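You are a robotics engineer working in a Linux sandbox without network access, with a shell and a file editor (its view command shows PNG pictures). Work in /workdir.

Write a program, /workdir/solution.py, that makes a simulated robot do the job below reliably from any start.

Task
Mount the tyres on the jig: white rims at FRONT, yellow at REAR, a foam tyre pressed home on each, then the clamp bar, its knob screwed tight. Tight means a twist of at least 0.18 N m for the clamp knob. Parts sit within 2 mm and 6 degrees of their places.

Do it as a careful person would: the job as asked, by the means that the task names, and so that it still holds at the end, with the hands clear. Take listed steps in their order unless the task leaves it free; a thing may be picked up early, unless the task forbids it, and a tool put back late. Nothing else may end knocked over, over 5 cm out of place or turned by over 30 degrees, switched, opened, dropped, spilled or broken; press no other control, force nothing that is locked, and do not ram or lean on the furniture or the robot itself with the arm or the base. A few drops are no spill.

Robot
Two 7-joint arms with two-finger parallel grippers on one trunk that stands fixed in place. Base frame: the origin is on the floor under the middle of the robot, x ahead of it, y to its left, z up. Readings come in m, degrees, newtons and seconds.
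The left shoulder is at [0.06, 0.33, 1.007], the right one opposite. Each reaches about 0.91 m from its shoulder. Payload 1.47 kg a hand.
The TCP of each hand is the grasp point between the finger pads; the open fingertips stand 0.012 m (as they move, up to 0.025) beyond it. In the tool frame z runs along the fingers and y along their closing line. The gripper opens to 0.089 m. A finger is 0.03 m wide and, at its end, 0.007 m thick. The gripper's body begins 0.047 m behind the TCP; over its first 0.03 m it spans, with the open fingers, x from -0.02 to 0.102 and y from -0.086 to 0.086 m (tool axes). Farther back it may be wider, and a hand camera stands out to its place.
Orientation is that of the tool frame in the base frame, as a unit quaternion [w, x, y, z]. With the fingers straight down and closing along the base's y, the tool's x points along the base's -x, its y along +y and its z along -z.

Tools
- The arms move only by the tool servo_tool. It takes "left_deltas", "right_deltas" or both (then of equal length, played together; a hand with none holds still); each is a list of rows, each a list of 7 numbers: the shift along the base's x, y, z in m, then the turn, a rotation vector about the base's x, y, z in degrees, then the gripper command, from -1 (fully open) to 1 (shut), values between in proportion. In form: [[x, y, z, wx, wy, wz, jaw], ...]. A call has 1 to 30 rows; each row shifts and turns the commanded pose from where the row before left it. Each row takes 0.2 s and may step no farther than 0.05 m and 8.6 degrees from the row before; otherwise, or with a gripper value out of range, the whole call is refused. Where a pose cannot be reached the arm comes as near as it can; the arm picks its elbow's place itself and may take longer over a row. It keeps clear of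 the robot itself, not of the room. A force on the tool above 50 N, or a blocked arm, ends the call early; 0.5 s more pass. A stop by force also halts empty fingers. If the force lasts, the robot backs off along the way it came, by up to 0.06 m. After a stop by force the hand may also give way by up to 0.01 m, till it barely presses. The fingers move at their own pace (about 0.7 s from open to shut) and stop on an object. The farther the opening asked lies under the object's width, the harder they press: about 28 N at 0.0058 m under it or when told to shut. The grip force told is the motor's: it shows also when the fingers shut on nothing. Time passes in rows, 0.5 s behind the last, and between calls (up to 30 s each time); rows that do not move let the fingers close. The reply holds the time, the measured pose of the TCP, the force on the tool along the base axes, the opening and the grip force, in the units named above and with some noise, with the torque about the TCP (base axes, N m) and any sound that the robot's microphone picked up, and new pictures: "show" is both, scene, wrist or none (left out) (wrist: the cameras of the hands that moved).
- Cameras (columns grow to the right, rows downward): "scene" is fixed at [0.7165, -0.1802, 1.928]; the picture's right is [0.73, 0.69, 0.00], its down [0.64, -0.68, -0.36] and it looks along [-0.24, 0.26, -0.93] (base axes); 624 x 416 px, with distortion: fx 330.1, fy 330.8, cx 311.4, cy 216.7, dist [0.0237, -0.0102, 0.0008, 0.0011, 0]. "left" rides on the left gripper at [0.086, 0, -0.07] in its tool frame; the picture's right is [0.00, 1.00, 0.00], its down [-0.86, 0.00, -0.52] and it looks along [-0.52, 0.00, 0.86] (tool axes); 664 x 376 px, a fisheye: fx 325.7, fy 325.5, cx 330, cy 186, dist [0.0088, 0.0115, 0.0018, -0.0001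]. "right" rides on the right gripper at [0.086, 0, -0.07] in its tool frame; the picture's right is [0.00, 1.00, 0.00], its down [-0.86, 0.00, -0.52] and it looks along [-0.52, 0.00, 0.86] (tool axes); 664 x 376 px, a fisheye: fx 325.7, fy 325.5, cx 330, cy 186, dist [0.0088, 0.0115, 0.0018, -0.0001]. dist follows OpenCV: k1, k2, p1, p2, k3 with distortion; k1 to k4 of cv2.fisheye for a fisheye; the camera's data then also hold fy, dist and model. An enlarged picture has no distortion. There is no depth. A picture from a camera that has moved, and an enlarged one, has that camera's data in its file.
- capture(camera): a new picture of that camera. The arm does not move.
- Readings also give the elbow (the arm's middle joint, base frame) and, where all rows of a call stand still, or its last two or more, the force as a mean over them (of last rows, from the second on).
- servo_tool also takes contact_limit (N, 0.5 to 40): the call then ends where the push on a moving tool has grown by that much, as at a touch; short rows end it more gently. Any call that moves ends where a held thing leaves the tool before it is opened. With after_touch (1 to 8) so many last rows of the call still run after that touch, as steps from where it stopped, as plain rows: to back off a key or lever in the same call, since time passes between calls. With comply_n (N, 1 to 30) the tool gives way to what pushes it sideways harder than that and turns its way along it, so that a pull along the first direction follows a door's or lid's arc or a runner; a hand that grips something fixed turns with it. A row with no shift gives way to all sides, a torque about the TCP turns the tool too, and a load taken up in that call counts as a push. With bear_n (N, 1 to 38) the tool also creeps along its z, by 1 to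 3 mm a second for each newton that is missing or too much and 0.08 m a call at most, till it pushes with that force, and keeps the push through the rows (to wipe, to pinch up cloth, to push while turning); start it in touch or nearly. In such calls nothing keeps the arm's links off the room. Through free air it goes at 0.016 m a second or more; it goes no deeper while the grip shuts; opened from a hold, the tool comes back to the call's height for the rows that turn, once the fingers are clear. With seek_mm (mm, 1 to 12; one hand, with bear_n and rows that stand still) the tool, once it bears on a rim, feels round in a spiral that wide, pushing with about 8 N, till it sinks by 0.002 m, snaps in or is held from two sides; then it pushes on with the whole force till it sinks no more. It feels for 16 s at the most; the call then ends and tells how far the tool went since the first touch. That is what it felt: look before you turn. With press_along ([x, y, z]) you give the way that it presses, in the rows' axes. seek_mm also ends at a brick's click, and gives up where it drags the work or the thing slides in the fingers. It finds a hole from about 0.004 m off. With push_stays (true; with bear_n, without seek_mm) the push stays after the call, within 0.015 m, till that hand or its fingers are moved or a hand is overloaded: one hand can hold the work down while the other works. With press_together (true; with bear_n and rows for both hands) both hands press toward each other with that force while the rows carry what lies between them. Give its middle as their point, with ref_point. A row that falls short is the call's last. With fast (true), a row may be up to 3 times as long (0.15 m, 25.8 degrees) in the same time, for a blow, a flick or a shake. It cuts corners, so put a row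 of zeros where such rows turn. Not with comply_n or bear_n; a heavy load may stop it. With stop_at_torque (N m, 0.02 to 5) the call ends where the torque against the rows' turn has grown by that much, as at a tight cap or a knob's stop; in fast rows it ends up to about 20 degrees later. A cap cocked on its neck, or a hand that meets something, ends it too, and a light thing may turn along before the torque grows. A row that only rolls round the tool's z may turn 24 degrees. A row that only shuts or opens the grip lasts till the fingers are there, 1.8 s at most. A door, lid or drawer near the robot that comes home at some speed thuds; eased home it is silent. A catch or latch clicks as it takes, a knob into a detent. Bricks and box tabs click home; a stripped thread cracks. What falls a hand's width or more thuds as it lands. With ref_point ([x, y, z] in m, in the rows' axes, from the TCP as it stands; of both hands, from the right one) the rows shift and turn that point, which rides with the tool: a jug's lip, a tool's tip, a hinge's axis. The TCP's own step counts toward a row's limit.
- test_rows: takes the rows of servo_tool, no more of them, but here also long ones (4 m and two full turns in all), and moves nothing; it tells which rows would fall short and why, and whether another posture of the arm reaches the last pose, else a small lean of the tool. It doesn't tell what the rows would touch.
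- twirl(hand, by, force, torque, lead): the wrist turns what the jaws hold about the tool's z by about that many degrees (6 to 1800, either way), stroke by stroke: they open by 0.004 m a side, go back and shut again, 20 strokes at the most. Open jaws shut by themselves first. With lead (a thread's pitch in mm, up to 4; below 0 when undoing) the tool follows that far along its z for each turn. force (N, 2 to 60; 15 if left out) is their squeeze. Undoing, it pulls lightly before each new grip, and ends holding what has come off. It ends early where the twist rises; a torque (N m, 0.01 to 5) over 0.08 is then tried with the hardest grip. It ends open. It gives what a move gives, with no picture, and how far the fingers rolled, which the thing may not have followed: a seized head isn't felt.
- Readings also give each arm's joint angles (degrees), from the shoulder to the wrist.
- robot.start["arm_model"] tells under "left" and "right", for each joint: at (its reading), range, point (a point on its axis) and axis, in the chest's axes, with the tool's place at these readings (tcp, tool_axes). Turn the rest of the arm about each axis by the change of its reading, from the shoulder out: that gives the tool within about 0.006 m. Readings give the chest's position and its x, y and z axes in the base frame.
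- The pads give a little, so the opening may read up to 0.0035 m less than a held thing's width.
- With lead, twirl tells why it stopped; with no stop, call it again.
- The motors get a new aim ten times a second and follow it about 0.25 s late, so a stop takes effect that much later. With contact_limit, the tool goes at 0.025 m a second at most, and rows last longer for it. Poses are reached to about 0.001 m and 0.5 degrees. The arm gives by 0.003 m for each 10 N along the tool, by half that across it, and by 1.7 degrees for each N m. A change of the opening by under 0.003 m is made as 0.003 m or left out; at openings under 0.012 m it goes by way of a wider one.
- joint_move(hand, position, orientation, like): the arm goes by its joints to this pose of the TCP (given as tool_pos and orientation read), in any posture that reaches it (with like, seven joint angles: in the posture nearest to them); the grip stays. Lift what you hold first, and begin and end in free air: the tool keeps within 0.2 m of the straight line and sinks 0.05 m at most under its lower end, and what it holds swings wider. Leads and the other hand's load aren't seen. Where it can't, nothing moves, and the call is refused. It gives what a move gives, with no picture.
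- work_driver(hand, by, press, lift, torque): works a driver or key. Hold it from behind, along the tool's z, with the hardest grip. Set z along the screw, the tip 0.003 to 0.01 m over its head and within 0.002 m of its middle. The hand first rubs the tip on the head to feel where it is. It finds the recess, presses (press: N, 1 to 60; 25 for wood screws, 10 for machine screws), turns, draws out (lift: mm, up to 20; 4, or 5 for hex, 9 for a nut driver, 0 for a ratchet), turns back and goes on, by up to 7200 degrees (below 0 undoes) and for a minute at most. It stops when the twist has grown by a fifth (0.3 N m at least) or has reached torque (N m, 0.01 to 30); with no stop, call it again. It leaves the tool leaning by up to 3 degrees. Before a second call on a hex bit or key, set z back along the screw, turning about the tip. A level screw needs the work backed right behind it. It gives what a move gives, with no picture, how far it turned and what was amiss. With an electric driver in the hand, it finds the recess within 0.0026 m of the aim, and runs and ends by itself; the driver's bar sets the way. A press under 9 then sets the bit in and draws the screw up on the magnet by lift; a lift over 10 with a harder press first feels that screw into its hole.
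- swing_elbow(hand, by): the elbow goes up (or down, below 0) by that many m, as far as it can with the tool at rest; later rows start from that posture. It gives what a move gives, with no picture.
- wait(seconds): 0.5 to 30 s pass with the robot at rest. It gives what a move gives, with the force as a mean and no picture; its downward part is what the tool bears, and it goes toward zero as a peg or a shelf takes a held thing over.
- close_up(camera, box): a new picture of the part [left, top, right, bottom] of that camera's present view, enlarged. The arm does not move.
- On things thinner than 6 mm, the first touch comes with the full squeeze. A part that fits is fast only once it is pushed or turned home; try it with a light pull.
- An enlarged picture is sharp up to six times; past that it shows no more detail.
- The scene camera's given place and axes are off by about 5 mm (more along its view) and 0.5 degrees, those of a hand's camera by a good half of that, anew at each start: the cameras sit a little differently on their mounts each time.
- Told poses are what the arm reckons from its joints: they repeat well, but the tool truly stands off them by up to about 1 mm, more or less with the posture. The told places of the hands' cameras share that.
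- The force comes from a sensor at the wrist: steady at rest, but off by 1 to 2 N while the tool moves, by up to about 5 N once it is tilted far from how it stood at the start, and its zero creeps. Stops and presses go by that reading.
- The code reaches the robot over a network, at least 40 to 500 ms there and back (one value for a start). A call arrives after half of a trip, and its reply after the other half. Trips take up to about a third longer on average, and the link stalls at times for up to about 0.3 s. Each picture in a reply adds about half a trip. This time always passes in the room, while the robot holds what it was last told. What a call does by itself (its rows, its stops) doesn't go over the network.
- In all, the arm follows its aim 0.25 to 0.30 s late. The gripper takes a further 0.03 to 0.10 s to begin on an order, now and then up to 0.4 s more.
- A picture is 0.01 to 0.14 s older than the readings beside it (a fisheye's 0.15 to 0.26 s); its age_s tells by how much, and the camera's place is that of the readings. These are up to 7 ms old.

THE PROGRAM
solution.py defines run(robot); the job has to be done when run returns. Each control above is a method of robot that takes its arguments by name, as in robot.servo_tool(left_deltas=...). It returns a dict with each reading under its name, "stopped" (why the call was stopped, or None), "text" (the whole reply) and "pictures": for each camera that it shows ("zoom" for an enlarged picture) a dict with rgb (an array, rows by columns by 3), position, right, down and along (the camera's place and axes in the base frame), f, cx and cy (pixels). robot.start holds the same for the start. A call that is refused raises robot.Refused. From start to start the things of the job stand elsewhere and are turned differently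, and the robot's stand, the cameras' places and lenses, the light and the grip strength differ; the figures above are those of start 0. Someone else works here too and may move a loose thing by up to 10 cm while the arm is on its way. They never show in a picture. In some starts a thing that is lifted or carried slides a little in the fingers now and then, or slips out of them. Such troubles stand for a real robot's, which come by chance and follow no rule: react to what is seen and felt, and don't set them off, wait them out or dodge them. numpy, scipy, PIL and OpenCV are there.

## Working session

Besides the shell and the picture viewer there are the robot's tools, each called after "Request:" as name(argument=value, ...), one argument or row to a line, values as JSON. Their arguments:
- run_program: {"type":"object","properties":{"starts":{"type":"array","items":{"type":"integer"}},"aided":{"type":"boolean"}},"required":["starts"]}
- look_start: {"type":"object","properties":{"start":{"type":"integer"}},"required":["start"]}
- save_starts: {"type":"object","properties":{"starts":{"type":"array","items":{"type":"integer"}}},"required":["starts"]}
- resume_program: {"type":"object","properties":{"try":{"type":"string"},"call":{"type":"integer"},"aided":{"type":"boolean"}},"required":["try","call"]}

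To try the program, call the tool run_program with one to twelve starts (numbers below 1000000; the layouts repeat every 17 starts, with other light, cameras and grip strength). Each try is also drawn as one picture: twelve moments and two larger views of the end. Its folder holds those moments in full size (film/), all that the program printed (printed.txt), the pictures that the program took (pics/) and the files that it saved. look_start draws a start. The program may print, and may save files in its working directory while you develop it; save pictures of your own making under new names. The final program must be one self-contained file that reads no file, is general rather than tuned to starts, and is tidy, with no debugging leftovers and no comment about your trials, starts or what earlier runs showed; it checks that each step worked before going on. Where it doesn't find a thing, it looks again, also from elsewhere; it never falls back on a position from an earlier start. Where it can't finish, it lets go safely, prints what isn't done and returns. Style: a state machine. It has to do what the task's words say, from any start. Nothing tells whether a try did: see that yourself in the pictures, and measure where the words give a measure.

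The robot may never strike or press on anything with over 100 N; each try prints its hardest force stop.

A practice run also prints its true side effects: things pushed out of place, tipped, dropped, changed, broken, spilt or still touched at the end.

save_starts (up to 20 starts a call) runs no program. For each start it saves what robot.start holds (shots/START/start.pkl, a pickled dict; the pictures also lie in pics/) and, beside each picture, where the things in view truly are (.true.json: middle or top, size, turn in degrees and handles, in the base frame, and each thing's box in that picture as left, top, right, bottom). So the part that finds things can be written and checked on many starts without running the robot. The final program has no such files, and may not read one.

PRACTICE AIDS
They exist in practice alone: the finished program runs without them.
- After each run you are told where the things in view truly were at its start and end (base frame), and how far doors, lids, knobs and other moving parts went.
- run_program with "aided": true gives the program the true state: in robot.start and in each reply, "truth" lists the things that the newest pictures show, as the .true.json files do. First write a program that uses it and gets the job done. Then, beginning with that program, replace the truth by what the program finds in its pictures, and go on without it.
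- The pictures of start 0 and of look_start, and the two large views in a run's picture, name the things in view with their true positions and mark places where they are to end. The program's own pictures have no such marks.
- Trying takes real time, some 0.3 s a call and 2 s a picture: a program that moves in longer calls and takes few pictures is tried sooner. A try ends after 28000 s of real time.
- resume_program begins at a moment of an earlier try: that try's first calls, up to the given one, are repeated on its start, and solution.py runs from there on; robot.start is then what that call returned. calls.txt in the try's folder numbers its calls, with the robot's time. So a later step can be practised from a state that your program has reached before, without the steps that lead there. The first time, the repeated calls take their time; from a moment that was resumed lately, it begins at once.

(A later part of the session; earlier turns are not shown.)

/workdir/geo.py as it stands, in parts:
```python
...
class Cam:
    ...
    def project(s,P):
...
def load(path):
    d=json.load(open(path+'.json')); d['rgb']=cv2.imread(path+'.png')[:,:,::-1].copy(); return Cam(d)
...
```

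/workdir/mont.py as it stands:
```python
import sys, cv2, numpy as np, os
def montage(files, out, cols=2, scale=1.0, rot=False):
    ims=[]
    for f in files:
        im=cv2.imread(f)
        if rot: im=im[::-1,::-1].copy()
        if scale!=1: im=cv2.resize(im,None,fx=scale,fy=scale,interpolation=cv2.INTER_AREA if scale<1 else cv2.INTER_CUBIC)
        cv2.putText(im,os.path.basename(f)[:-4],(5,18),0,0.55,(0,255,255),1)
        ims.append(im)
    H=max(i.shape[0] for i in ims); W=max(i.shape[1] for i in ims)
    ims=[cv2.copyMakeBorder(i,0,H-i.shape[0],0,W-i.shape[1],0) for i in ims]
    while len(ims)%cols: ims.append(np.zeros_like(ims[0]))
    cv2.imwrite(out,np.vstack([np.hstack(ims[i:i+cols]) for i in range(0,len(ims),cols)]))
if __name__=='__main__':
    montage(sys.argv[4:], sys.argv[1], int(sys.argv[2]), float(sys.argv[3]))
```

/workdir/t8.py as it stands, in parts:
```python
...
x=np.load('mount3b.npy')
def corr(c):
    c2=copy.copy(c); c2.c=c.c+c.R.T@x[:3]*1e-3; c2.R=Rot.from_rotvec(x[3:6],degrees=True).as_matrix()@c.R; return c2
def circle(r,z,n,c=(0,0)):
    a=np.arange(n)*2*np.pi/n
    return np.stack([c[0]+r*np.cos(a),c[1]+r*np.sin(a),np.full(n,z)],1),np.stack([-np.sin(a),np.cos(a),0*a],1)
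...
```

```bash
cd /workdir; cut -c1-500 runs/013_start3/printed.txt
```

```text
579.9 l  p[0.585  0.0797 0.8989] e[170.9  -0.1   0. ] err[-0.1  0.   0. ][-0.  -0.1  0.1] F[-0.8 -0.1 -0.5] T[-0.01 -0.08  0.01] op 0.0297 g 28.1  
581.2 l  p[0.585  0.0797 0.8989] e[165.6  -0.2  -0.1] err[-0.1  0.   0. ][ 0.1 -0.  -0.2] F[-1.1  0.7 -0.1] T[-0.06 -0.12  0.04] op 0.0297 g 27.5  
583.4 l  p[0.585  0.0797 0.8989] e[160.8  -0.2   0. ] err[-0.1  0.   0. ][-0.   0.  -0.1] F[-0.6 -0.1 -0.2] T[-0.08 -0.12 -0.02] op 0.0297 g 27.7  
585.6 l  p[0.5851 0.0797 0.8989] e[155.9  -0.2   0.2] err[0. 0. 0.][-0.2  0.   0. ] F[-0.4  0.  -0.5] T[-0.06 -0.11  0.02] op 0.0297 g 27.8  
586.9 l  p[0.5851 0.0798 0.8989] e[151.   -0.2   0.2] err[0.  0.1 0. ][-0.2  0.   0.2] F[-0.3 -0.4 -3. ] T[-0.05 -0.13  0.04] op 0.0297 g 28.4  
588.3 l  p[0.5851 0.0797 0.8989] e[145.7  -0.2   0.2] err[0. 0. 0.][-0.2  0.1 -0.2] F[-0.3 -0.5 -3.7] T[-0.15 -0.08  0.11] op 0.0297 g 28.0  
589.7 l  p[0.5852 0.0797 0.8989] e[141.   -0.3   0.2] err[0.1 0.  0. ][-0.1  0.2  0.1] F[-0.3  0.2 -3.9] T[ 0.06 -0.21  0.05] op 0.0297 g 27.5  
591.1 l  p[0.5852 0.0797 0.8989] e[135.9  -0.3   0.2] err[0.1 0.  0. ][-0.1  0.2  0.1] F[-1.1 -1.  -3.9] T[-0.01 -0.22  0.07] op 0.0297 g 28.3  
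592.4 l  p[0.5852 0.0797 0.8989] e[131.   -0.4   0. ] err[0.1 0.  0. ][0.1 0.1 0.1] F[-0.6 -0.6 -3.8] T[-0.13 -0.08  0.12] op 0.0297 g 27.9  
593.8 l  p[0.5851 0.0798 0.8989] e[125.9  -0.3   0.2] err[0.  0.1 0. ][-0.   0.2  0. ] F[ 0.3 -3.  -4.3] T[ 0.   -0.21  0.09] op 0.0297 g 28.0  
595.1 l  p[0.5851 0.0799 0.899 ] e[121.1  -0.3   0.2] err[0.  0.2 0.1][-0.   0.2  0.2] F[-1.2 -0.9 -3.5] T[-0.01 -0.14  0.11] op 0.0291 g 28.1  
596.5 l  p[0.5851 0.0798 0.899 ] e[116.1  -0.4   0.1] err[0.  0.1 0.1][0.1 0.1 0.3] F[-1.9  0.  -0.7] T[-0.07 -0.14  0.22] op 0.0297 g 27.6  
597.8 l  p[0.5851 0.0798 0.8991] e[111.1  -0.3   0.1] err[0.  0.1 0.2][0.1 0.1 0.2] F[ 0.  -0.8 -1.8] T[-0.06 -0.15  0.25] op 0.0297 g 27.7  
     clamp bar [0.585, 0.079, 0.863] yaw -90.0 tilt 0 [0.34, 0.022, 0.01] [0.858, 0.868]
     clamp knob [0.585, 0.08, 0.878] yaw 79.0 tilt 0 [0.03, 0.03, 0.02] [0.868, 0.888]
600.5 l grip 0.045 p[0.5853 0.0802 0.8994] e[110.8  -0.3   0.4] err[0.2 0.5 0.5][-0.   0.4 -0.1] F[-0.8  0.1 -0.2] T[-0.02 -0.12 -0.01] op 0.0444 g 0.1  
612.5 l twirl p[0.5853 0.0799 0.8994] e[104.8  -0.3   0.2] err[0.2 0.2 0.5][-0.   0.2 -6.1] F[-1.   0.1 -0.4] T[-0.02 -0.14  0.  ] op 0.0444 g 0.1 STOP the twist at the wrist rose to the torque asked for ['fingers rolled: 1.0', 'strokes: 2', 'stopped: the twist at the wrist rose to the torque asked for']
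[10.5, 26.1, 18.1, 94.7, -9.1, 60.9, -43.9]
     clamp bar [0.585, 0.079, 0.863] yaw -90.0 tilt 0 [0.34, 0.022, 0.01] [0.858, 0.868]
     clamp knob [0.585, 0.08, 0.878] yaw 72.0 tilt 0 [0.03, 0.03, 0.02] [0.868, 0.888]
615.0 l  p[0.5851 0.0798 0.8997] e[140.1  -0.3  -0. ] err[-0.2 -0.1  0.3][0.2 0.2 0.1] F[-0.9  0.2 -0.4] T[-0.03 -0.14  0.  ] op 0.0444 g 0.1  
617.6 l  p[0.5847 0.0801 0.8998] e[-159.9   -0.1    0.1] err[-0.6  0.2  0.4][-0.1  0.1  0.1] F[-0.9  0.  -0.3] T[-0.01 -0.14 -0.02] op 0.0444 g 0.2  
619.4 l grip 0.015 p[0.5848 0.0797 0.8997] e[-160.    -0.1    0.1] err[-0.5 -0.2  0.3][-0.1  0.1  0. ] F[-1.5 -0.3  0.9] T[ 0.06 -0.14  0.04] op 0.0297 g 28.1  
620.7 l  p[0.585  0.0797 0.8997] e[-160.9   -0.1    0.1] err[-0.3 -0.2  0.3][-0.1  0.1  0.1] F[-1.5  0.3  1. ] T[ 0.07 -0.12  0.18] op 0.0297 g 27.5  
622.1 l  p[0.585  0.0797 0.8997] e[-161.7   -0.1    0.1] err[-0.3 -0.2  0.3][-0.1  0.1  0.3] F[-0.7  0.1 -0.1] T[-0.02 -0.17  0.22] op 0.0297 g 28.0  
623.4 l  p[0.585  0.0797 0.8997] e[-162.6   -0.1   -0. ] err[-0.3 -0.2  0.3][-0.   0.1  0.4] F[-1.1  0.   0.4] T[ 0.15 -0.1   0.1 ] op 0.0297 g 27.7  
624.8 l  p[0.5851 0.0797 0.8997] e[-163.7   -0.1   -0. ] err[-0.2 -0.2  0.3][-0.   0.1  0.3] F[-1.5  0.8  0.3] T[-0.02 -0.18  0.22] op 0.0297 g 28.0  
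626.1 l  p[0.5851 0.0797 0.8996] e[-164.4   -0.1   -0.1] err[-0.2 -0.2  0.2][0.1 0.1 0.6] F[-0.4 -0.3 -0.4] T[ 0.01 -0.08  0.11] op 0.0291 g 27.7  
627.5 l  p[0.5852 0.0797 0.8996] e[-165.5   -0.1   -0.1] err[-0.1 -0.2  0.2][0.1 0.1 0.5] F[-1.3  0.4  0.6] T[ 0.15 -0.1   0.19] op 0.0297 g 28.1  
628.9 l  p[0.5853 0.0797 0.8996] e[-166.4   -0.1   -0.2] err[ 0.  -0.2  0.2][0.2 0.1 0.6] F[-1.3  0.6  0.5] T[ 0.04 -0.15  0.24] op 0.0297 g 28.7  
630.2 l  p[0.5854 0.0797 0.8996] e[-167.6    0.    -0.2] err[ 0.1 -0.2  0.2][0.2 0.  0.4] F[ 0.6 -0.5 -0.5] T[-0.16 -0.15  0.25] op 0.0297 g 28.1  
631.5 l  p[0.5854 0.0797 0.8996] e[-168.3    0.    -0.2] err[ 0.1 -0.2  0.2][0.2 0.  0.7] F[-1.8  0.5  0.5] T[ 0.14 -0.17  0.18] op 0.0297 g 27.7  
632.9 l  p[0.5855 0.0797 0.8996] e[-169.4    0.1   -0.2] err[ 0.2 -0.2  0.2][ 0.2 -0.1  0.6] F[ 0.1  0.  -0.4] T[-0.21 -0.13  0.3 ] op 0.0297 g 28.4  
634.2 l  p[0.5856 0.0797 0.8996] e[-170.5    0.1   -0.2] err[ 0.3 -0.2  0.2][ 0.2 -0.1  0.5] F[-0.9  0.3 -0.1] T[ 0.05 -0.21  0.29] op 0.0297 g 27.9  
635.6 l  p[0.5856 0.0797 0.8996] e[-171.3    0.1   -0.2] err[ 0.3 -0.2  0.2][ 0.2 -0.1  0.7] F[-0.6  0.2 -0.3] T[-0.1  -0.17  0.41] op 0.0297 g 27.7  
     clamp bar [0.585, 0.079, 0.863] yaw -90.0 tilt 0 [0.34, 0.022, 0.01] [0.858, 0.868]
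     clamp knob [0.585, 0.08, 0.878] yaw 70.0 tilt 0 [0.03, 0.03, 0.02] [0.868, 0.888]
637.4 l grip 0.05 p[0.5855 0.0797 0.8996] e[-172.     0.1   -0.3] err[ 0.2 -0.2  0.2][ 0.4 -0.1  0. ] F[-0.9  0.2 -0.4] T[-0.04 -0.14 -0.02] op 0.0495 g 0.0  
638.8 l  p[0.5847 0.0801 0.9596] e[-172.    -0.1   -0.1] err[-0.6  0.2  0.2][0.1 0.1 0. ] F[-1.   0.1 -0.4] T[-0.02 -0.15  0.  ] op 0.0495 g 0.0  
     clamp bar [0.585, 0.079, 0.863] yaw -90.0 tilt 0 [0.34, 0.022, 0.01] [0.858, 0.868]
     clamp knob [0.585, 0.08, 0.878] yaw 70.0 tilt 0 [0.03, 0.03, 0.02] [0.868, 0.888]
```

```bash
cd /workdir; grep "'name'" runs/009_start3/printed.txt | cut -c1-130; python3 - <<'EOF'
import pickle,numpy as np,json,glob
np.set_printoptions(precision=2,suppress=True,linewidth=200)
for s in range(17):
    d=pickle.load(open(f'shots/{s}/start.pkl','rb')); p=d['pictures']['scene']
    T=json.load(open(glob.glob(f'shots/{s}/pics/*scene*.true.json')[0]))['things']
    n=sum(t['name'] in('white rim','yellow rim','foam tyre','clamp bar','clamp knob') for t in T)
    print(s,np.array(d['left_tool_pos']),np.array(d['right_tool_pos']),np.array(p['position']),np.array(p['along']),round(p['f']),n,set(t['foot_top_z'][0] for t in T if 'rim' in t['name']),d['chest position'])
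EOF
cat t7.py; cat t5.py | head -60
```

```text
{'name': 'white rim', 'centre': [0.585, 0.126, 0.875], 'size': [0.054, 0.054, 0.026], 'yaw': 30.0, 'tilt': 0, 'foot_top_z': [0.862
{'name': 'white rim', 'centre': [0.585, 0.125, 0.845], 'size': [0.054, 0.054, 0.026], 'yaw': 30.0, 'tilt': 0, 'foot_top_z': [0.832
{'name': 'yellow rim', 'centre': [0.584, 0.035, 0.875], 'size': [0.054, 0.054, 0.026], 'yaw': 25.0, 'tilt': 0, 'foot_top_z': [0.86
{'name': 'yellow rim', 'centre': [0.585, 0.034, 0.845], 'size': [0.054, 0.054, 0.026], 'yaw': 24.0, 'tilt': 0, 'foot_top_z': [0.83
{'name': 'yellow rim', 'centre': [0.585, -0.044, 0.876], 'size': [0.054, 0.054, 0.026], 'yaw': 29.0, 'tilt': 0, 'foot_top_z': [0.8
{'name': 'yellow rim', 'centre': [0.585, -0.044, 0.845], 'size': [0.054, 0.054, 0.026], 'yaw': 29.0, 'tilt': 0, 'foot_top_z': [0.8
{'name': 'foam tyre', 'centre': [0.586, 0.126, 0.879], 'size': [0.062, 0.062, 0.024], 'yaw': -33.0, 'tilt': 0, 'foot_top_z': [0.86
{'name': 'foam tyre', 'centre': [0.585, 0.126, 0.846], 'size': [0.062, 0.062, 0.024], 'yaw': -34.0, 'tilt': 0, 'foot_top_z': [0.83
{'name': 'foam tyre', 'centre': [0.585, 0.033, 0.879], 'size': [0.062, 0.062, 0.024], 'yaw': 23.0, 'tilt': 0, 'foot_top_z': [0.867
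{'name': 'foam tyre', 'centre': [0.585, 0.034, 0.846], 'size': [0.062, 0.062, 0.024], 'yaw': 23.0, 'tilt': 0, 'foot_top_z': [0.834
{'name': 'foam tyre', 'centre': [0.585, -0.044, 0.879], 'size': [0.062, 0.062, 0.024], 'yaw': 5.0, 'tilt': 0, 'foot_top_z': [0.867
{'name': 'foam tyre', 'centre': [0.585, -0.044, 0.846], 'size': [0.062, 0.062, 0.024], 'yaw': 5.0, 'tilt': 0, 'foot_top_z': [0.834
0 [0.33 0.62 1.15] [ 0.36 -0.14  1.15] [ 0.72 -0.18  1.93] [-0.24  0.26 -0.93] 330 10 {0.82} [0.0, -0.0, 1.0068]
1 [0.3  0.65 1.14] [ 0.38 -0.1   1.12] [0.35 0.22 1.97] [ 0.13 -0.07 -0.99] 546 10 {0.82} [0.0001, 0.0001, 1.0071]
2 [0.35 0.17 1.14] [ 0.47 -0.65  1.1 ] [0.46 0.01 2.02] [ 0.02  0.02 -1.  ] 570 10 {0.82} [-0.0001, 0.0, 1.0069]
3 [0.41 0.22 1.1 ] [ 0.36 -0.15  1.09] [ 0.58 -0.16  1.9 ] [-0.02  0.21 -0.98] 355 10 {0.82} [0.0, -0.0, 1.007]
4 [0.34 0.2  1.18] [ 0.39 -0.55  1.09] [ 0.29 -0.05  2.  ] [ 0.18  0.11 -0.98] 425 10 {0.82} [-0.0, -0.0001, 1.0069]
5 [0.39 0.05 1.06] [ 0.38 -0.26  1.13] [ 0.57 -0.28  1.89] [-0.08  0.19 -0.98] 409 10 {0.82} [-0.0, 0.0001, 1.0072]
6 [0.37 0.13 1.18] [ 0.34 -0.2   1.17] [0.78 0.14 1.86] [-0.32 -0.16 -0.93] 477 10 {0.82} [0.0, -0.0002, 1.007]
7 [0.37 0.12 1.11] [ 0.34 -0.2   1.18] [ 0.52 -0.09  1.89] [-0.09  0.05 -0.99] 498 10 {0.82} [0.0001, -0.0, 1.0069]
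8 [0.37 0.28 1.14] [ 0.38 -0.11  1.16] [0.72 0.05 1.87] [-0.29  0.06 -0.96] 515 10 {0.82} [0.0001, -0.0, 1.0072]
9 [0.35 0.17 1.1 ] [ 0.37 -0.14  1.14] [0.58 0.22 1.88] [-0.12 -0.2  -0.97] 435 10 {0.82} [-0.0001, 0.0, 1.0071]
10 [0.33 0.62 1.13] [ 0.37 -0.14  1.18] [0.7  0.11 2.  ] [-0.19 -0.01 -0.98] 423 10 {0.82} [0.0001, -0.0001, 1.0071]
11 [0.3  0.65 1.14] [ 0.4  -0.55  1.11] [ 0.74 -0.15  2.06] [-0.25  0.25 -0.93] 400 10 {0.82} [0.0001, -0.0001, 1.0069]
12 [0.36 0.15 1.1 ] [ 0.35 -0.18  1.1 ] [ 0.44 -0.08  1.92] [-0.03  0.07 -1.  ] 420 10 {0.82} [0.0, 0.0, 1.0068]
13 [0.36 0.14 1.1 ] [ 0.35 -0.17  1.18] [ 0.76 -0.11  1.85] [-0.27  0.13 -0.95] 513 10 {0.82} [-0.0, 0.0001, 1.0069]
14 [0.39 0.25 1.17] [ 0.36 -0.15  1.14] [0.51 0.   1.93] [ 0.05  0.05 -1.  ] 546 10 {0.82} [0.0001, 0.0001, 1.007]
15 [0.35 0.6  1.14] [ 0.35 -0.18  1.16] [ 0.69 -0.14  1.94] [-0.23  0.19 -0.95] 352 10 {0.82} [0.0, 0.0, 1.0071]
16 [0.37 0.12 1.16] [ 0.34 -0.19  1.15] [0.78 0.09 2.23] [-0.26 -0.11 -0.96] 570 10 {0.82} [0.0001, -0.0001, 1.0071]
exec(open('t5.py').read().split("def resid(x):")[0])
scr=[i for i,r in enumerate(ref) if abs(r[1])>0.15]
let=[i for i in range(len(ref)) if i not in scr]
def unpack(x):
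    pts=np.zeros((len(ref),2))
    pts[let]=x[36:].reshape(-1,2); pts[scr]=np.sign(ref[scr])*[32,162]
    return x[:36].reshape(6,6),pts
def resid(x):
    po,pts=unpack(x)
    return np.r_[np.concatenate([(corr(o[2],po[o[0]]).on_plane(o[5],J[2])[:2]-J[:2])*1e3-pts[i] for o,i in zip(obs,idx)]),((po-x0[:6])*[.003,.003,.003,.03,.03,.03]).ravel()]
r=least_squares(resid,np.r_[np.tile(x0[:6],6),ref[let].ravel()*1e3],loss='soft_l1',f_scale=0.1)
po,pts=unpack(r.x); print(po); print(pts.round(2).tolist())
e=r.fun[:-36].reshape(-1,2)
for gi in range(6):
    m=[o[0]==gi for o in obs]; print(gi,sum(m),e[m].mean(0),e[m].std(0))
gof={n:gi for gi,g in enumerate(groups) for n in g}
Z=lambda n: corr(load(P+f'{n:03d}_zoom'),po[gof[n]])
def patch(n,cx,cy,z,h=0.009,res=0.00008):
    im,xs,ys=Z(n).top(J[0]+cx-h,J[0]+cx+h,J[1]+cy-h,J[1]+cy+h,J[2]+z,res)
    im=im[:224,:224,::-1].copy(); c=h/res
    return im,c
rows=[]
def hexa(im,c,af):
    a=np.radians(np.arange(6)*60); R=af/np.sqrt(3)/0.08
    cv2.polylines(im,[np.int32(np.stack([c+R*np.cos(a),c+R*np.sin(a)],1)*16)],True,(0,0,255),1,16,4)
import sys
PX,HZ,YI,YO,YG,SZ,GZ=[float(a)*1e-3 for a in sys.argv[1:8]]
for items in ([(n,YI) for n in (7,14,21,28,42)],[(n,-YI) for n in (8,15,36,29,43)],[(n,YO) for n in (6,13,20,27,41)],[(n,-YO) for n in (9,16,37,30,44)]):
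    row=[]
    for n,y in items:
        im,c=patch(n,PX,y,HZ); hexa(im,c,10.4); row.append(im)
    rows.append(np.hstack(row))
for items,z,rr in (([(n,0) for n in (7,14,21,35,28)],SZ,2.1),([(6,YG),(13,YG),(41,YG),(16,-YG),(44,-YG)],GZ,1.4)):
    row=[]
    for n,y in items:
        im,c=patch(n,PX,y,z); cv2.circle(im,(int(c*16),int(c*16)),int(rr/0.08*16),(0,0,255),1,16,4); row.append(im)
    rows.append(np.hstack(row))
cv2.imwrite('v/a.png',np.vstack(rows))
def T(name,l):
    p,e=tri([Z(n) for n,_ in l],[np.array(q,float) for _,q in l]); print(name,(p-J)*1e3,e)
T('inner tip',[(14,(270,350)),(42,(254,409)),(21,(337,442))])
T('stud top',[(14,(555,401)),(21,(342,182)),(35,(309,404))])
T('guide tip',[(13,(238,361)),(41,(207,453))])
T('outer tip',[(13,(466,339)),(41,(457,391))])
from geo import *
import copy
from scipy.optimize import least_squares
np.set_printoptions(precision=2,suppress=True,linewidth=170)
P='runs/003_start3/pics/'
def corr(c,x):
    c2=copy.copy(c); c2.c=c.c+c.R.T@x[:3]*1e-3; c2.R=Rot.from_rotvec(x[3:6],degrees=True).as_matrix()@c.R; return c2
groups=[(6,7,8,9),(13,14,15,16),(20,21,22,23),(27,28,29,30),(34,35,36,37),(41,42,43,44)]
x0=np.load('mount3.npy')
J=np.array([0.5795-0.00075,0.078+0.0025,0.832]); res=0.0001
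obs=[]
for gi,g in enumerate(groups):
    for n in g:
        c0=load(P+f'{n:03d}_zoom'); c=corr(c0,x0)
        im,xs,ys=c.top(J[0]-0.042,J[0]+0.042,J[1]-0.175,J[1]+0.175,J[2],res)
        f=im.astype(np.float32); valid=cv2.erode((f.sum(2)>0).astype(np.uint8),np.ones((9,9)))
        blue=(f[...,2]-f[...,0])>60
        if not blue.any(): continue
        bg=np.median(f[...,0][blue])
        strip=f[720:800,:,0]; white=np.percentile(strip[valid[720:800]>0],99) if (valid[720:800]>0).any() else 255
        m=(f[...,0]>(bg+white)/2).astype(np.uint8)
        k,l,st,ce=cv2.connectedComponentsWithStats(m)
        for i in range(1,k):
            x,y,w,h,a=st[i]
            if a<400 or w>110 or h>110 or h<55: continue
            mm=(l==i)
            if (valid[mm]==0).any(): continue
            X=xs[0]-ce[i][1]*res-J[0]; Y=ys[0]-ce[i][0]*res-J[1]
            if abs(Y)>0.13 or X>-0.027: continue
            obs.append((gi,n,c0,np.array([X,Y]),a,c.project(J+[X,Y,0]),'L',w,h))
        for sx in (-1,1):
            for sy in (-1,1):
                ctr=np.array([(xs[0]-J[0]-sx*0.032)/res,(ys[0]-J[1]-sy*0.163)/res])
                i0,j0=ctr.astype(int); sub=f[max(i0-75,0):i0+75,max(j0-75,0):j0+75]
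                if (sub.sum(2)==0).any(): continue
                ch=(sub[...,2]-sub[...,0])/(sub[...,2]+sub[...,0]+1)
                b=np.median(ch)
                if b<0.25: continue
                k,l,st,ce=cv2.connectedComponentsWithStats((ch<b*0.6).astype(np.uint8))
                for i in range(1,k):
                    cnt=max(cv2.findContours((l==i).astype(np.uint8),0,1)[0],key=len); M=cv2.moments(cv2.convexHull(cnt))
                    r=np.sqrt(M['m00']/np.pi)
                    if not 35<r<45 or abs(st[i][2]-st[i][3])>6: continue
                    X=xs[0]-(M['m01']/M['m00']+max(i0-75,0))*res-J[0]; Y=ys[0]-(M['m10']/M['m00']+max(j0-75,0))*res-J[1]
                    obs.append((gi,n,c0,np.array([X,Y]),r*100,c.project(J+[X,Y,0]),'S',st[i][2],st[i][3]))
ref=[]
for o in obs:
    if not any(np.linalg.norm(o[3]-r)<0.0015 for r in ref): ref.append(o[3])
ref=np.array(sorted(ref,key=lambda r:-r[1]))
idx=[int(np.argmin(np.linalg.norm(ref-o[3],axis=1))) for o in obs]
def resid(x):
    pts=x[7:].reshape(-1,2)*1e-3; z=J[2]+x[6]*1e-3
    return np.r_[np.concatenate([(corr(o[2],x).on_plane(o[5],z)[:2]-J[:2]-pts[i])*1e3 for o,i in zip(obs,idx)]),x[:3]*0.02,x[3:6]*0.2]
r=least_squares(resid,np.r_[x0,ref.ravel()*1e3],loss='soft_l1',f_scale=0.3)
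print(r.x[:7]); pts=r.x[7:].reshape(-1,2)
sc=pts[np.abs(pts[:,1])>150]; ctr=sc.mean(0); d=sc[sc[:,1]>0].mean(0)-sc[sc[:,1]<0].mean(0); L=np.linalg.norm(d); d/=L
print('centre',J[:2]*1e3+ctr,'dir',np.degrees(np.arctan2(-d[0],d[1])),L)
for i,p in enumerate(pts): print(np.array([(p-ctr)@[d[1],-d[0]],(p-ctr)@d]),[ (int(o[4]/100),int(o[7]),int(o[8])) for o,j in zip(obs,idx) if j==i][:7])
e=r.fun[:-6].reshape(-1,2)
for gi in range(6):
```

```bash
cd /workdir; cat t8.py | head -30; python3 - <<'EOF'
import cv2,numpy as np
a=cv2.imread('runs/007_start3/pics/110_zoom.png'); b=cv2.imread('runs/008_start3/pics/115_zoom.png')
c=cv2.imread('runs/011_start3/pics/334_zoom.png'); d=cv2.imread('runs/010_start3/pics/289_zoom.png')
g=lambda x:(255*(x/255.)**0.6).astype(np.uint8)
r=lambda x:cv2.resize(x,(600,600),interpolation=cv2.INTER_CUBIC)
cv2.imwrite('v/m.png',np.vstack([np.hstack([r(g(a)[200:500,120:420]),r(g(b)[240:560,110:430])]),np.hstack([r(c[200:560,140:500]),r(d[250:570,100:420])])]))
EOF
```

```text
from geo import *
import copy
from scipy.optimize import least_squares
np.set_printoptions(precision=2,suppress=True,linewidth=170)
x=np.load('mount3b.npy')
def corr(c):
    c2=copy.copy(c); c2.c=c.c+c.R.T@x[:3]*1e-3; c2.R=Rot.from_rotvec(x[3:6],degrees=True).as_matrix()@c.R; return c2
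def circle(r,z,n,c=(0,0)):
    a=np.arange(n)*2*np.pi/n
    return np.stack([c[0]+r*np.cos(a),c[1]+r*np.sin(a),np.full(n,z)],1),np.stack([-np.sin(a),np.cos(a),0*a],1)
def rim(d):
    ro,ri,zw,rh,Rh,rc,rf=d*1e-3
    parts=[circle(ro,.026,90),circle(ri,.026,90),circle(rc,zw,16),circle(rf,0,90)]+[circle(rh,zw,24,(Rh*np.cos(k*np.pi/3),Rh*np.sin(k*np.pi/3))) for k in range(6)]
    lab=np.concatenate([np.full(len(p[0]),i) for i,p in enumerate(parts)])
    return np.vstack([p[0] for p in parts]),np.vstack([p[1] for p in parts]),lab
def fit(c,p0,d0,freed=False,show=None):
    img=cv2.GaussianBlur(np.sqrt(c.rgb.astype(np.float32)+4),(0,0),1.0)
    v=np.r_[p0,d0]
    def world(v):
        P,T,lab=rim(v[6:]); R=Rot.from_euler('ZYX',v[3:6],degrees=True).as_matrix()
        return P@R.T+v[:3]*1e-3,T@R.T,lab,R,P
    for w in (10,7,5,3,3):
        W,T,lab,R,P=world(v); eye=R.T@(c.c-v[:3]*1e-3)
        s=(0.026-P[:,2])/(eye[2]-P[:,2]); X=P+(eye-P)*s[:,None]
        vis=np.where(lab==3,(P[:,:2]*(eye-P)[:,:2]).sum(1)>0,(lab<2)|(np.hypot(X[:,0],X[:,1])<0.023))
        uv=c.project(W); t=c.project(W+T*1e-4)-uv; n=np.stack([t[:,1],-t[:,0]],1); n/=np.linalg.norm(n,axis=1,keepdims=True)
        o=np.arange(-w-1,w+1.01,0.5); S=(uv[:,None]+n[:,None]*o[None,:,None]).astype(np.float32)
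        pr=cv2.remap(img,S[...,0],S[...,1],cv2.INTER_LINEAR); g=np.linalg.norm(pr[:,2:]-pr[:,:-2],axis=2)
        k=np.argmax(g[:,1:-1],1)+1; i=np.arange(len(k)); a,b,cc=g[i,k-1],g[i,k],g[i,k+1]
        ok=vis&(b>0.25)&(b>a)&(b>cc); off=o[k+1]+0.25*(a-cc)/np.minimum(a-2*b+cc,-1e-9)
```

View /workdir/v/m.png

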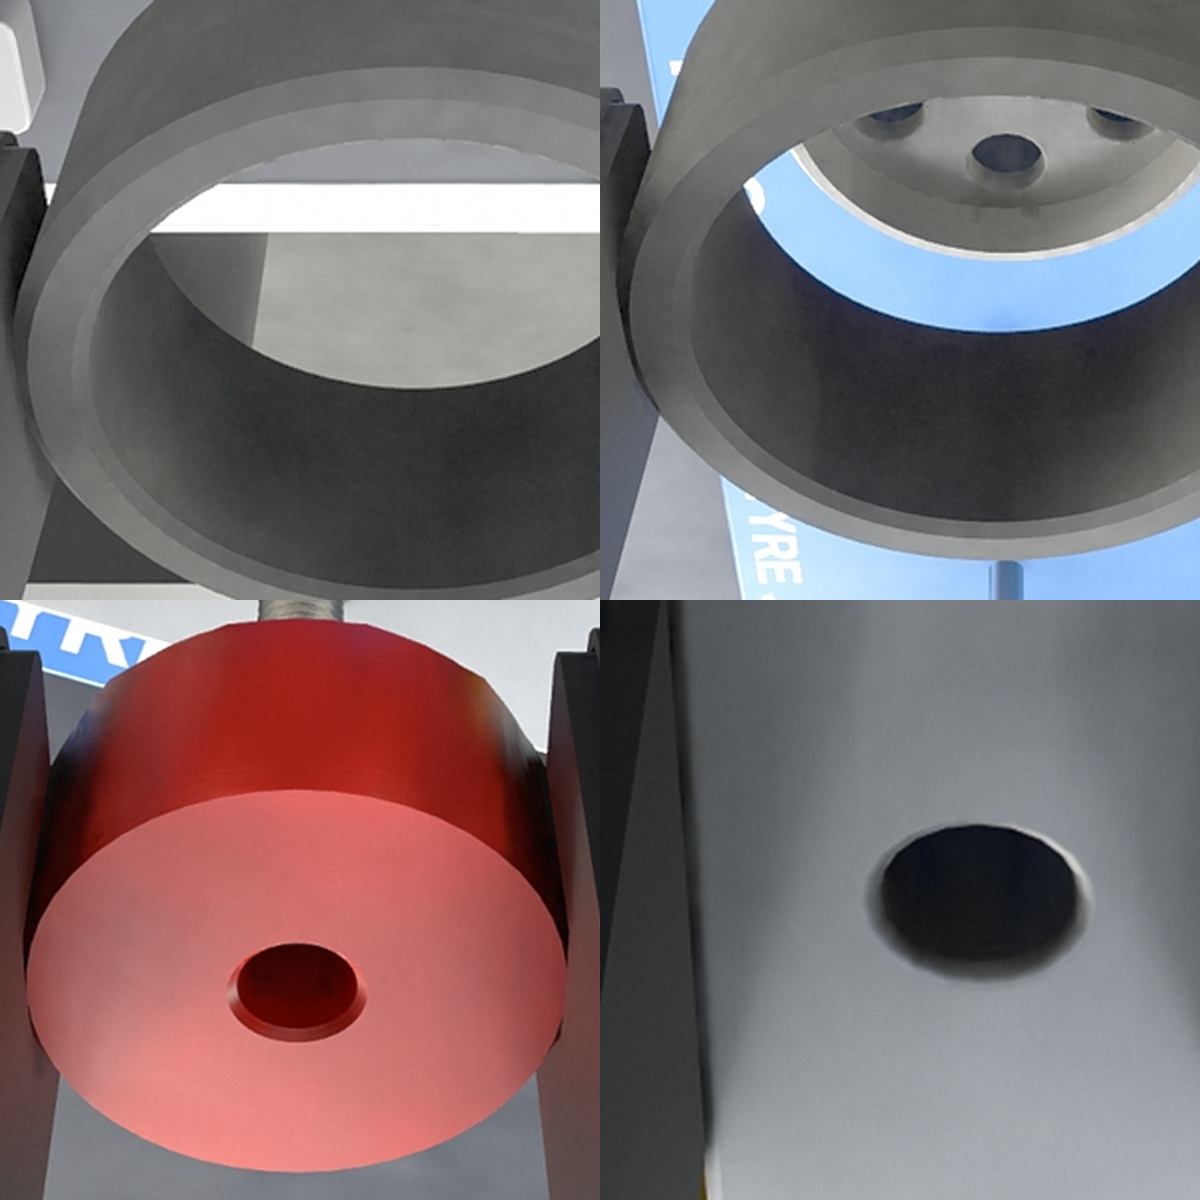

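```bash
mkdir -p /workdir/src; cd /workdir; cat > t11.py <<'EOF'
from t8 import corr,load,np,cv2,Rot,least_squares
def circ(r,z,n,rule,c=(0,0)):
    a=(np.arange(n)+.5)*2*np.pi/n
    return np.stack([c[0]+r*np.cos(a),c[1]+r*np.sin(a),np.full(n,z),-np.sin(a),np.cos(a),0*a,np.full(n,rule)],1)
def tyre(d):
    ri,rt,zi,ro,zo,zb,zbi=d
    return np.vstack([circ(rt,24,90,0),circ(ro,24,90,0),circ(ri,24-zi,90,2),circ(31,24-zo,90,1),circ(31,zb,90,1),circ(ri,zbi,90,2)]),24,rt
def knob(d):
    rt,rh,rb,zb,ro=d
    return np.vstack([circ(rt,20,90,0),circ(rh,20,30,0),circ(rb,20-zb,30,2),circ(ro,0,90,1)]),20,rh
def world(v,M):
    R=Rot.from_euler('ZYX',v[3:6],degrees=True).as_matrix()
    return (M[:,:3]@R.T+v[:3])*1e-3,M[:,3:6]@R.T,R
def edges(c,v,mod,w):
    M,h,mouth=mod; P=M[:,:3]
    img=cv2.GaussianBlur(np.sqrt(c.rgb.astype(np.float32)+4),(0,0),0.8)
    W,T,R=world(v,M); eye=R.T@(c.c*1e3-v[:3])
    s=(h-P[:,2])/(eye[2]-P[:,2]); X=P+(eye-P)*s[:,None]
    vis=np.select([M[:,6]==1,M[:,6]==2],[(P[:,:2]*(eye-P)[:,:2]).sum(1)>0,np.hypot(X[:,0],X[:,1])<mouth-0.4],True)
    uv=c.project(W); t=c.project(W+T*1e-4)-uv; n=np.stack([t[:,1],-t[:,0]],1); n/=np.linalg.norm(n,axis=1,keepdims=True)
    o=np.arange(-w-1,w+1.01,0.5); S=(uv[:,None]+n[:,None]*o[None,:,None]).astype(np.float32)
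    pr=cv2.remap(img,S[...,0],S[...,1],cv2.INTER_LINEAR); g=np.linalg.norm(pr[:,2:]-pr[:,:-2],axis=2)
    pk=(g[:,1:-1]>g[:,:-2])&(g[:,1:-1]>=g[:,2:])&(g[:,1:-1]>0.1)
    sc=np.where(pk,np.sqrt(g[:,1:-1])*np.exp(-0.5*(o[2:-2]/(0.6*w))**2),0)
    k=np.argmax(sc,1)+1; i=np.arange(len(k)); a,b,cc=g[i,k-1],g[i,k],g[i,k+1]
    ok=vis&(sc.max(1)>0); off=o[k+1]+0.25*(a-cc)/np.minimum(a-2*b+cc,-1e-9)
    return uv+n*off[:,None],n,ok,vis
def go(model,d,data,ws,tag):
    cams=[corr(load(f)) for f,_ in data]; V=np.array([v for _,v in data],float); d=np.array(d,float); K=len(data)
    for w in ws:
        ed=[edges(c,v,model(d),w) for c,v in zip(cams,V)]
        def f(u):
            dd=u[6*K:] if w<5 else d
            return np.concatenate([((c.project(world(v,model(dd)[0])[0])-E)*n).sum(1)[ok] for c,v,(E,n,ok,_) in zip(cams,u[:6*K].reshape(K,6),ed)]+[0.3*(u[6*K:]-d),u[:6*K].reshape(K,6)[:,3:].ravel()*0.5])
        r=least_squares(f,np.r_[V.ravel(),d],loss='cauchy',f_scale=w/5); V=r.x[:6*K].reshape(K,6); d=r.x[6*K:]
    print(V,d,np.median(np.abs(r.fun)))
    for i,(c,v,e) in enumerate(zip(cams,V,ed)):
        im=c.rgb[:,:,::-1].copy()
        for p in c.project(world(v,model(d)[0])[0])[e[3]]: cv2.circle(im,tuple(np.int32(p*16)),16,(0,255,0),-1,16,4)
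        cv2.imwrite(f'v/{tag}{i+1}.png',im)
if __name__=='__main__':
    go(tyre,[25,26,1,29.5,1.5,1.5,1],[('runs/007_start3/pics/090_zoom',[458.5,-175,821,0,0,0]),('runs/007_start3/pics/110_zoom',[458.5,-175,903,0,0,0]),('runs/008_start3/pics/115_zoom',[584,205,868,0,0,0]),('runs/007_start3/pics/093_zoom',[458.5,-175,821,0,0,0])],(10,8,6,5,4,3,3,2.5,2.5),'f')
    go(knob,[14.8,3.7,3,0.7,15],[('runs/011_start3/pics/323_zoom',[478.5,105,821,0,0,0]),('runs/011_start3/pics/334_zoom',[585,80,889,0,0,0]),('runs/011_start3/pics/327_zoom',[478.5,105,821,0,0,0]),('runs/011_start3/pics/356_zoom',[585,80,874,0,0,0])],(24,20,14,10,8,6,5,4,4,3,3),'k')
EOF
python3 t11.py; python3 mont.py v/m.png 3 0.65 v/f1.png v/f2.png v/f3.png v/k1.png v/k2.png v/k4.png
```

```text
[[ 457.83 -174.77  822.05    0.      0.02    0.04]
 [ 458.17 -174.84  903.46    0.     -0.01    0.33]
 [ 583.14  206.01  868.98    0.      0.44    0.09]
 [ 457.58 -174.95  821.77    0.01    0.09    0.09]] [25.13 26.17  1.01 29.49  1.53  1.53  1.03] 0.1154467350690403
[[474.11 103.48 815.23  -0.     0.19   0.02]
 [587.86  82.21 891.86  -0.02  -3.33   3.91]
 [473.97 104.18 817.44  -0.     0.41   0.63]
 [586.96  81.82 870.56  -0.    -0.1   -0.01]] [15.28  3.96  3.15  0.26 15.67] 0.28051125049500847
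```

View /workdir/v/m.png

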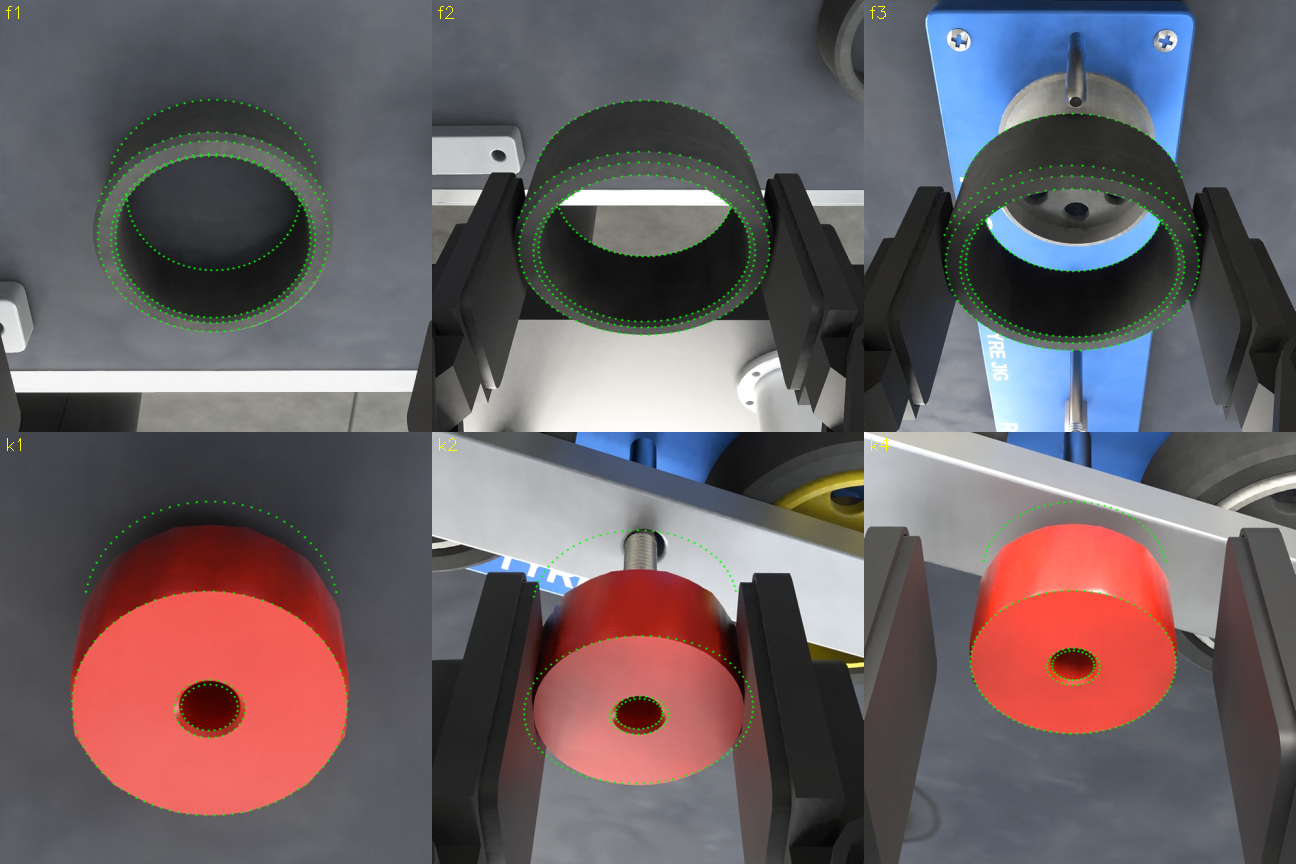

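```bash
cd /workdir; cat > t12.py <<'EOF'
from t11 import *
def knob(d):
    rt,rh,rb,zb,zs=d
    return np.vstack([circ(rt,20,90,0),circ(rh,20,30,0),circ(rb,20-zb,30,2),circ(14.9,zs,90,1)]),20,rh
go(knob,[14.5,3.7,3.15,0.6,6],[('runs/011_start3/pics/323_zoom',[477.5,105,822,0,0,0]),('runs/011_start3/pics/334_zoom',[584.3,80,890,0,0,0]),('runs/011_start3/pics/327_zoom',[477.5,105,822,0,0,0]),('runs/011_start3/pics/356_zoom',[585,80,875,0,0,0])],(24,20,14,10,8,6,5,4,4,3,3),'k')
EOF
python3 t12.py; python3 mont.py v/m.png 2 0.8 v/k1.png v/k2.png v/k3.png v/k4.png
```

```text
[[476.39 104.26 818.5    0.     0.1    0.05]
 [582.02  79.57 887.38  -0.     0.41   0.59]
 [476.19 104.93 819.58   0.     0.39   0.66]
 [584.8   81.06 872.6   -0.    -0.14  -0.01]] [14.89  3.86  3.33  0.54  5.54] 0.16805343703466138
```

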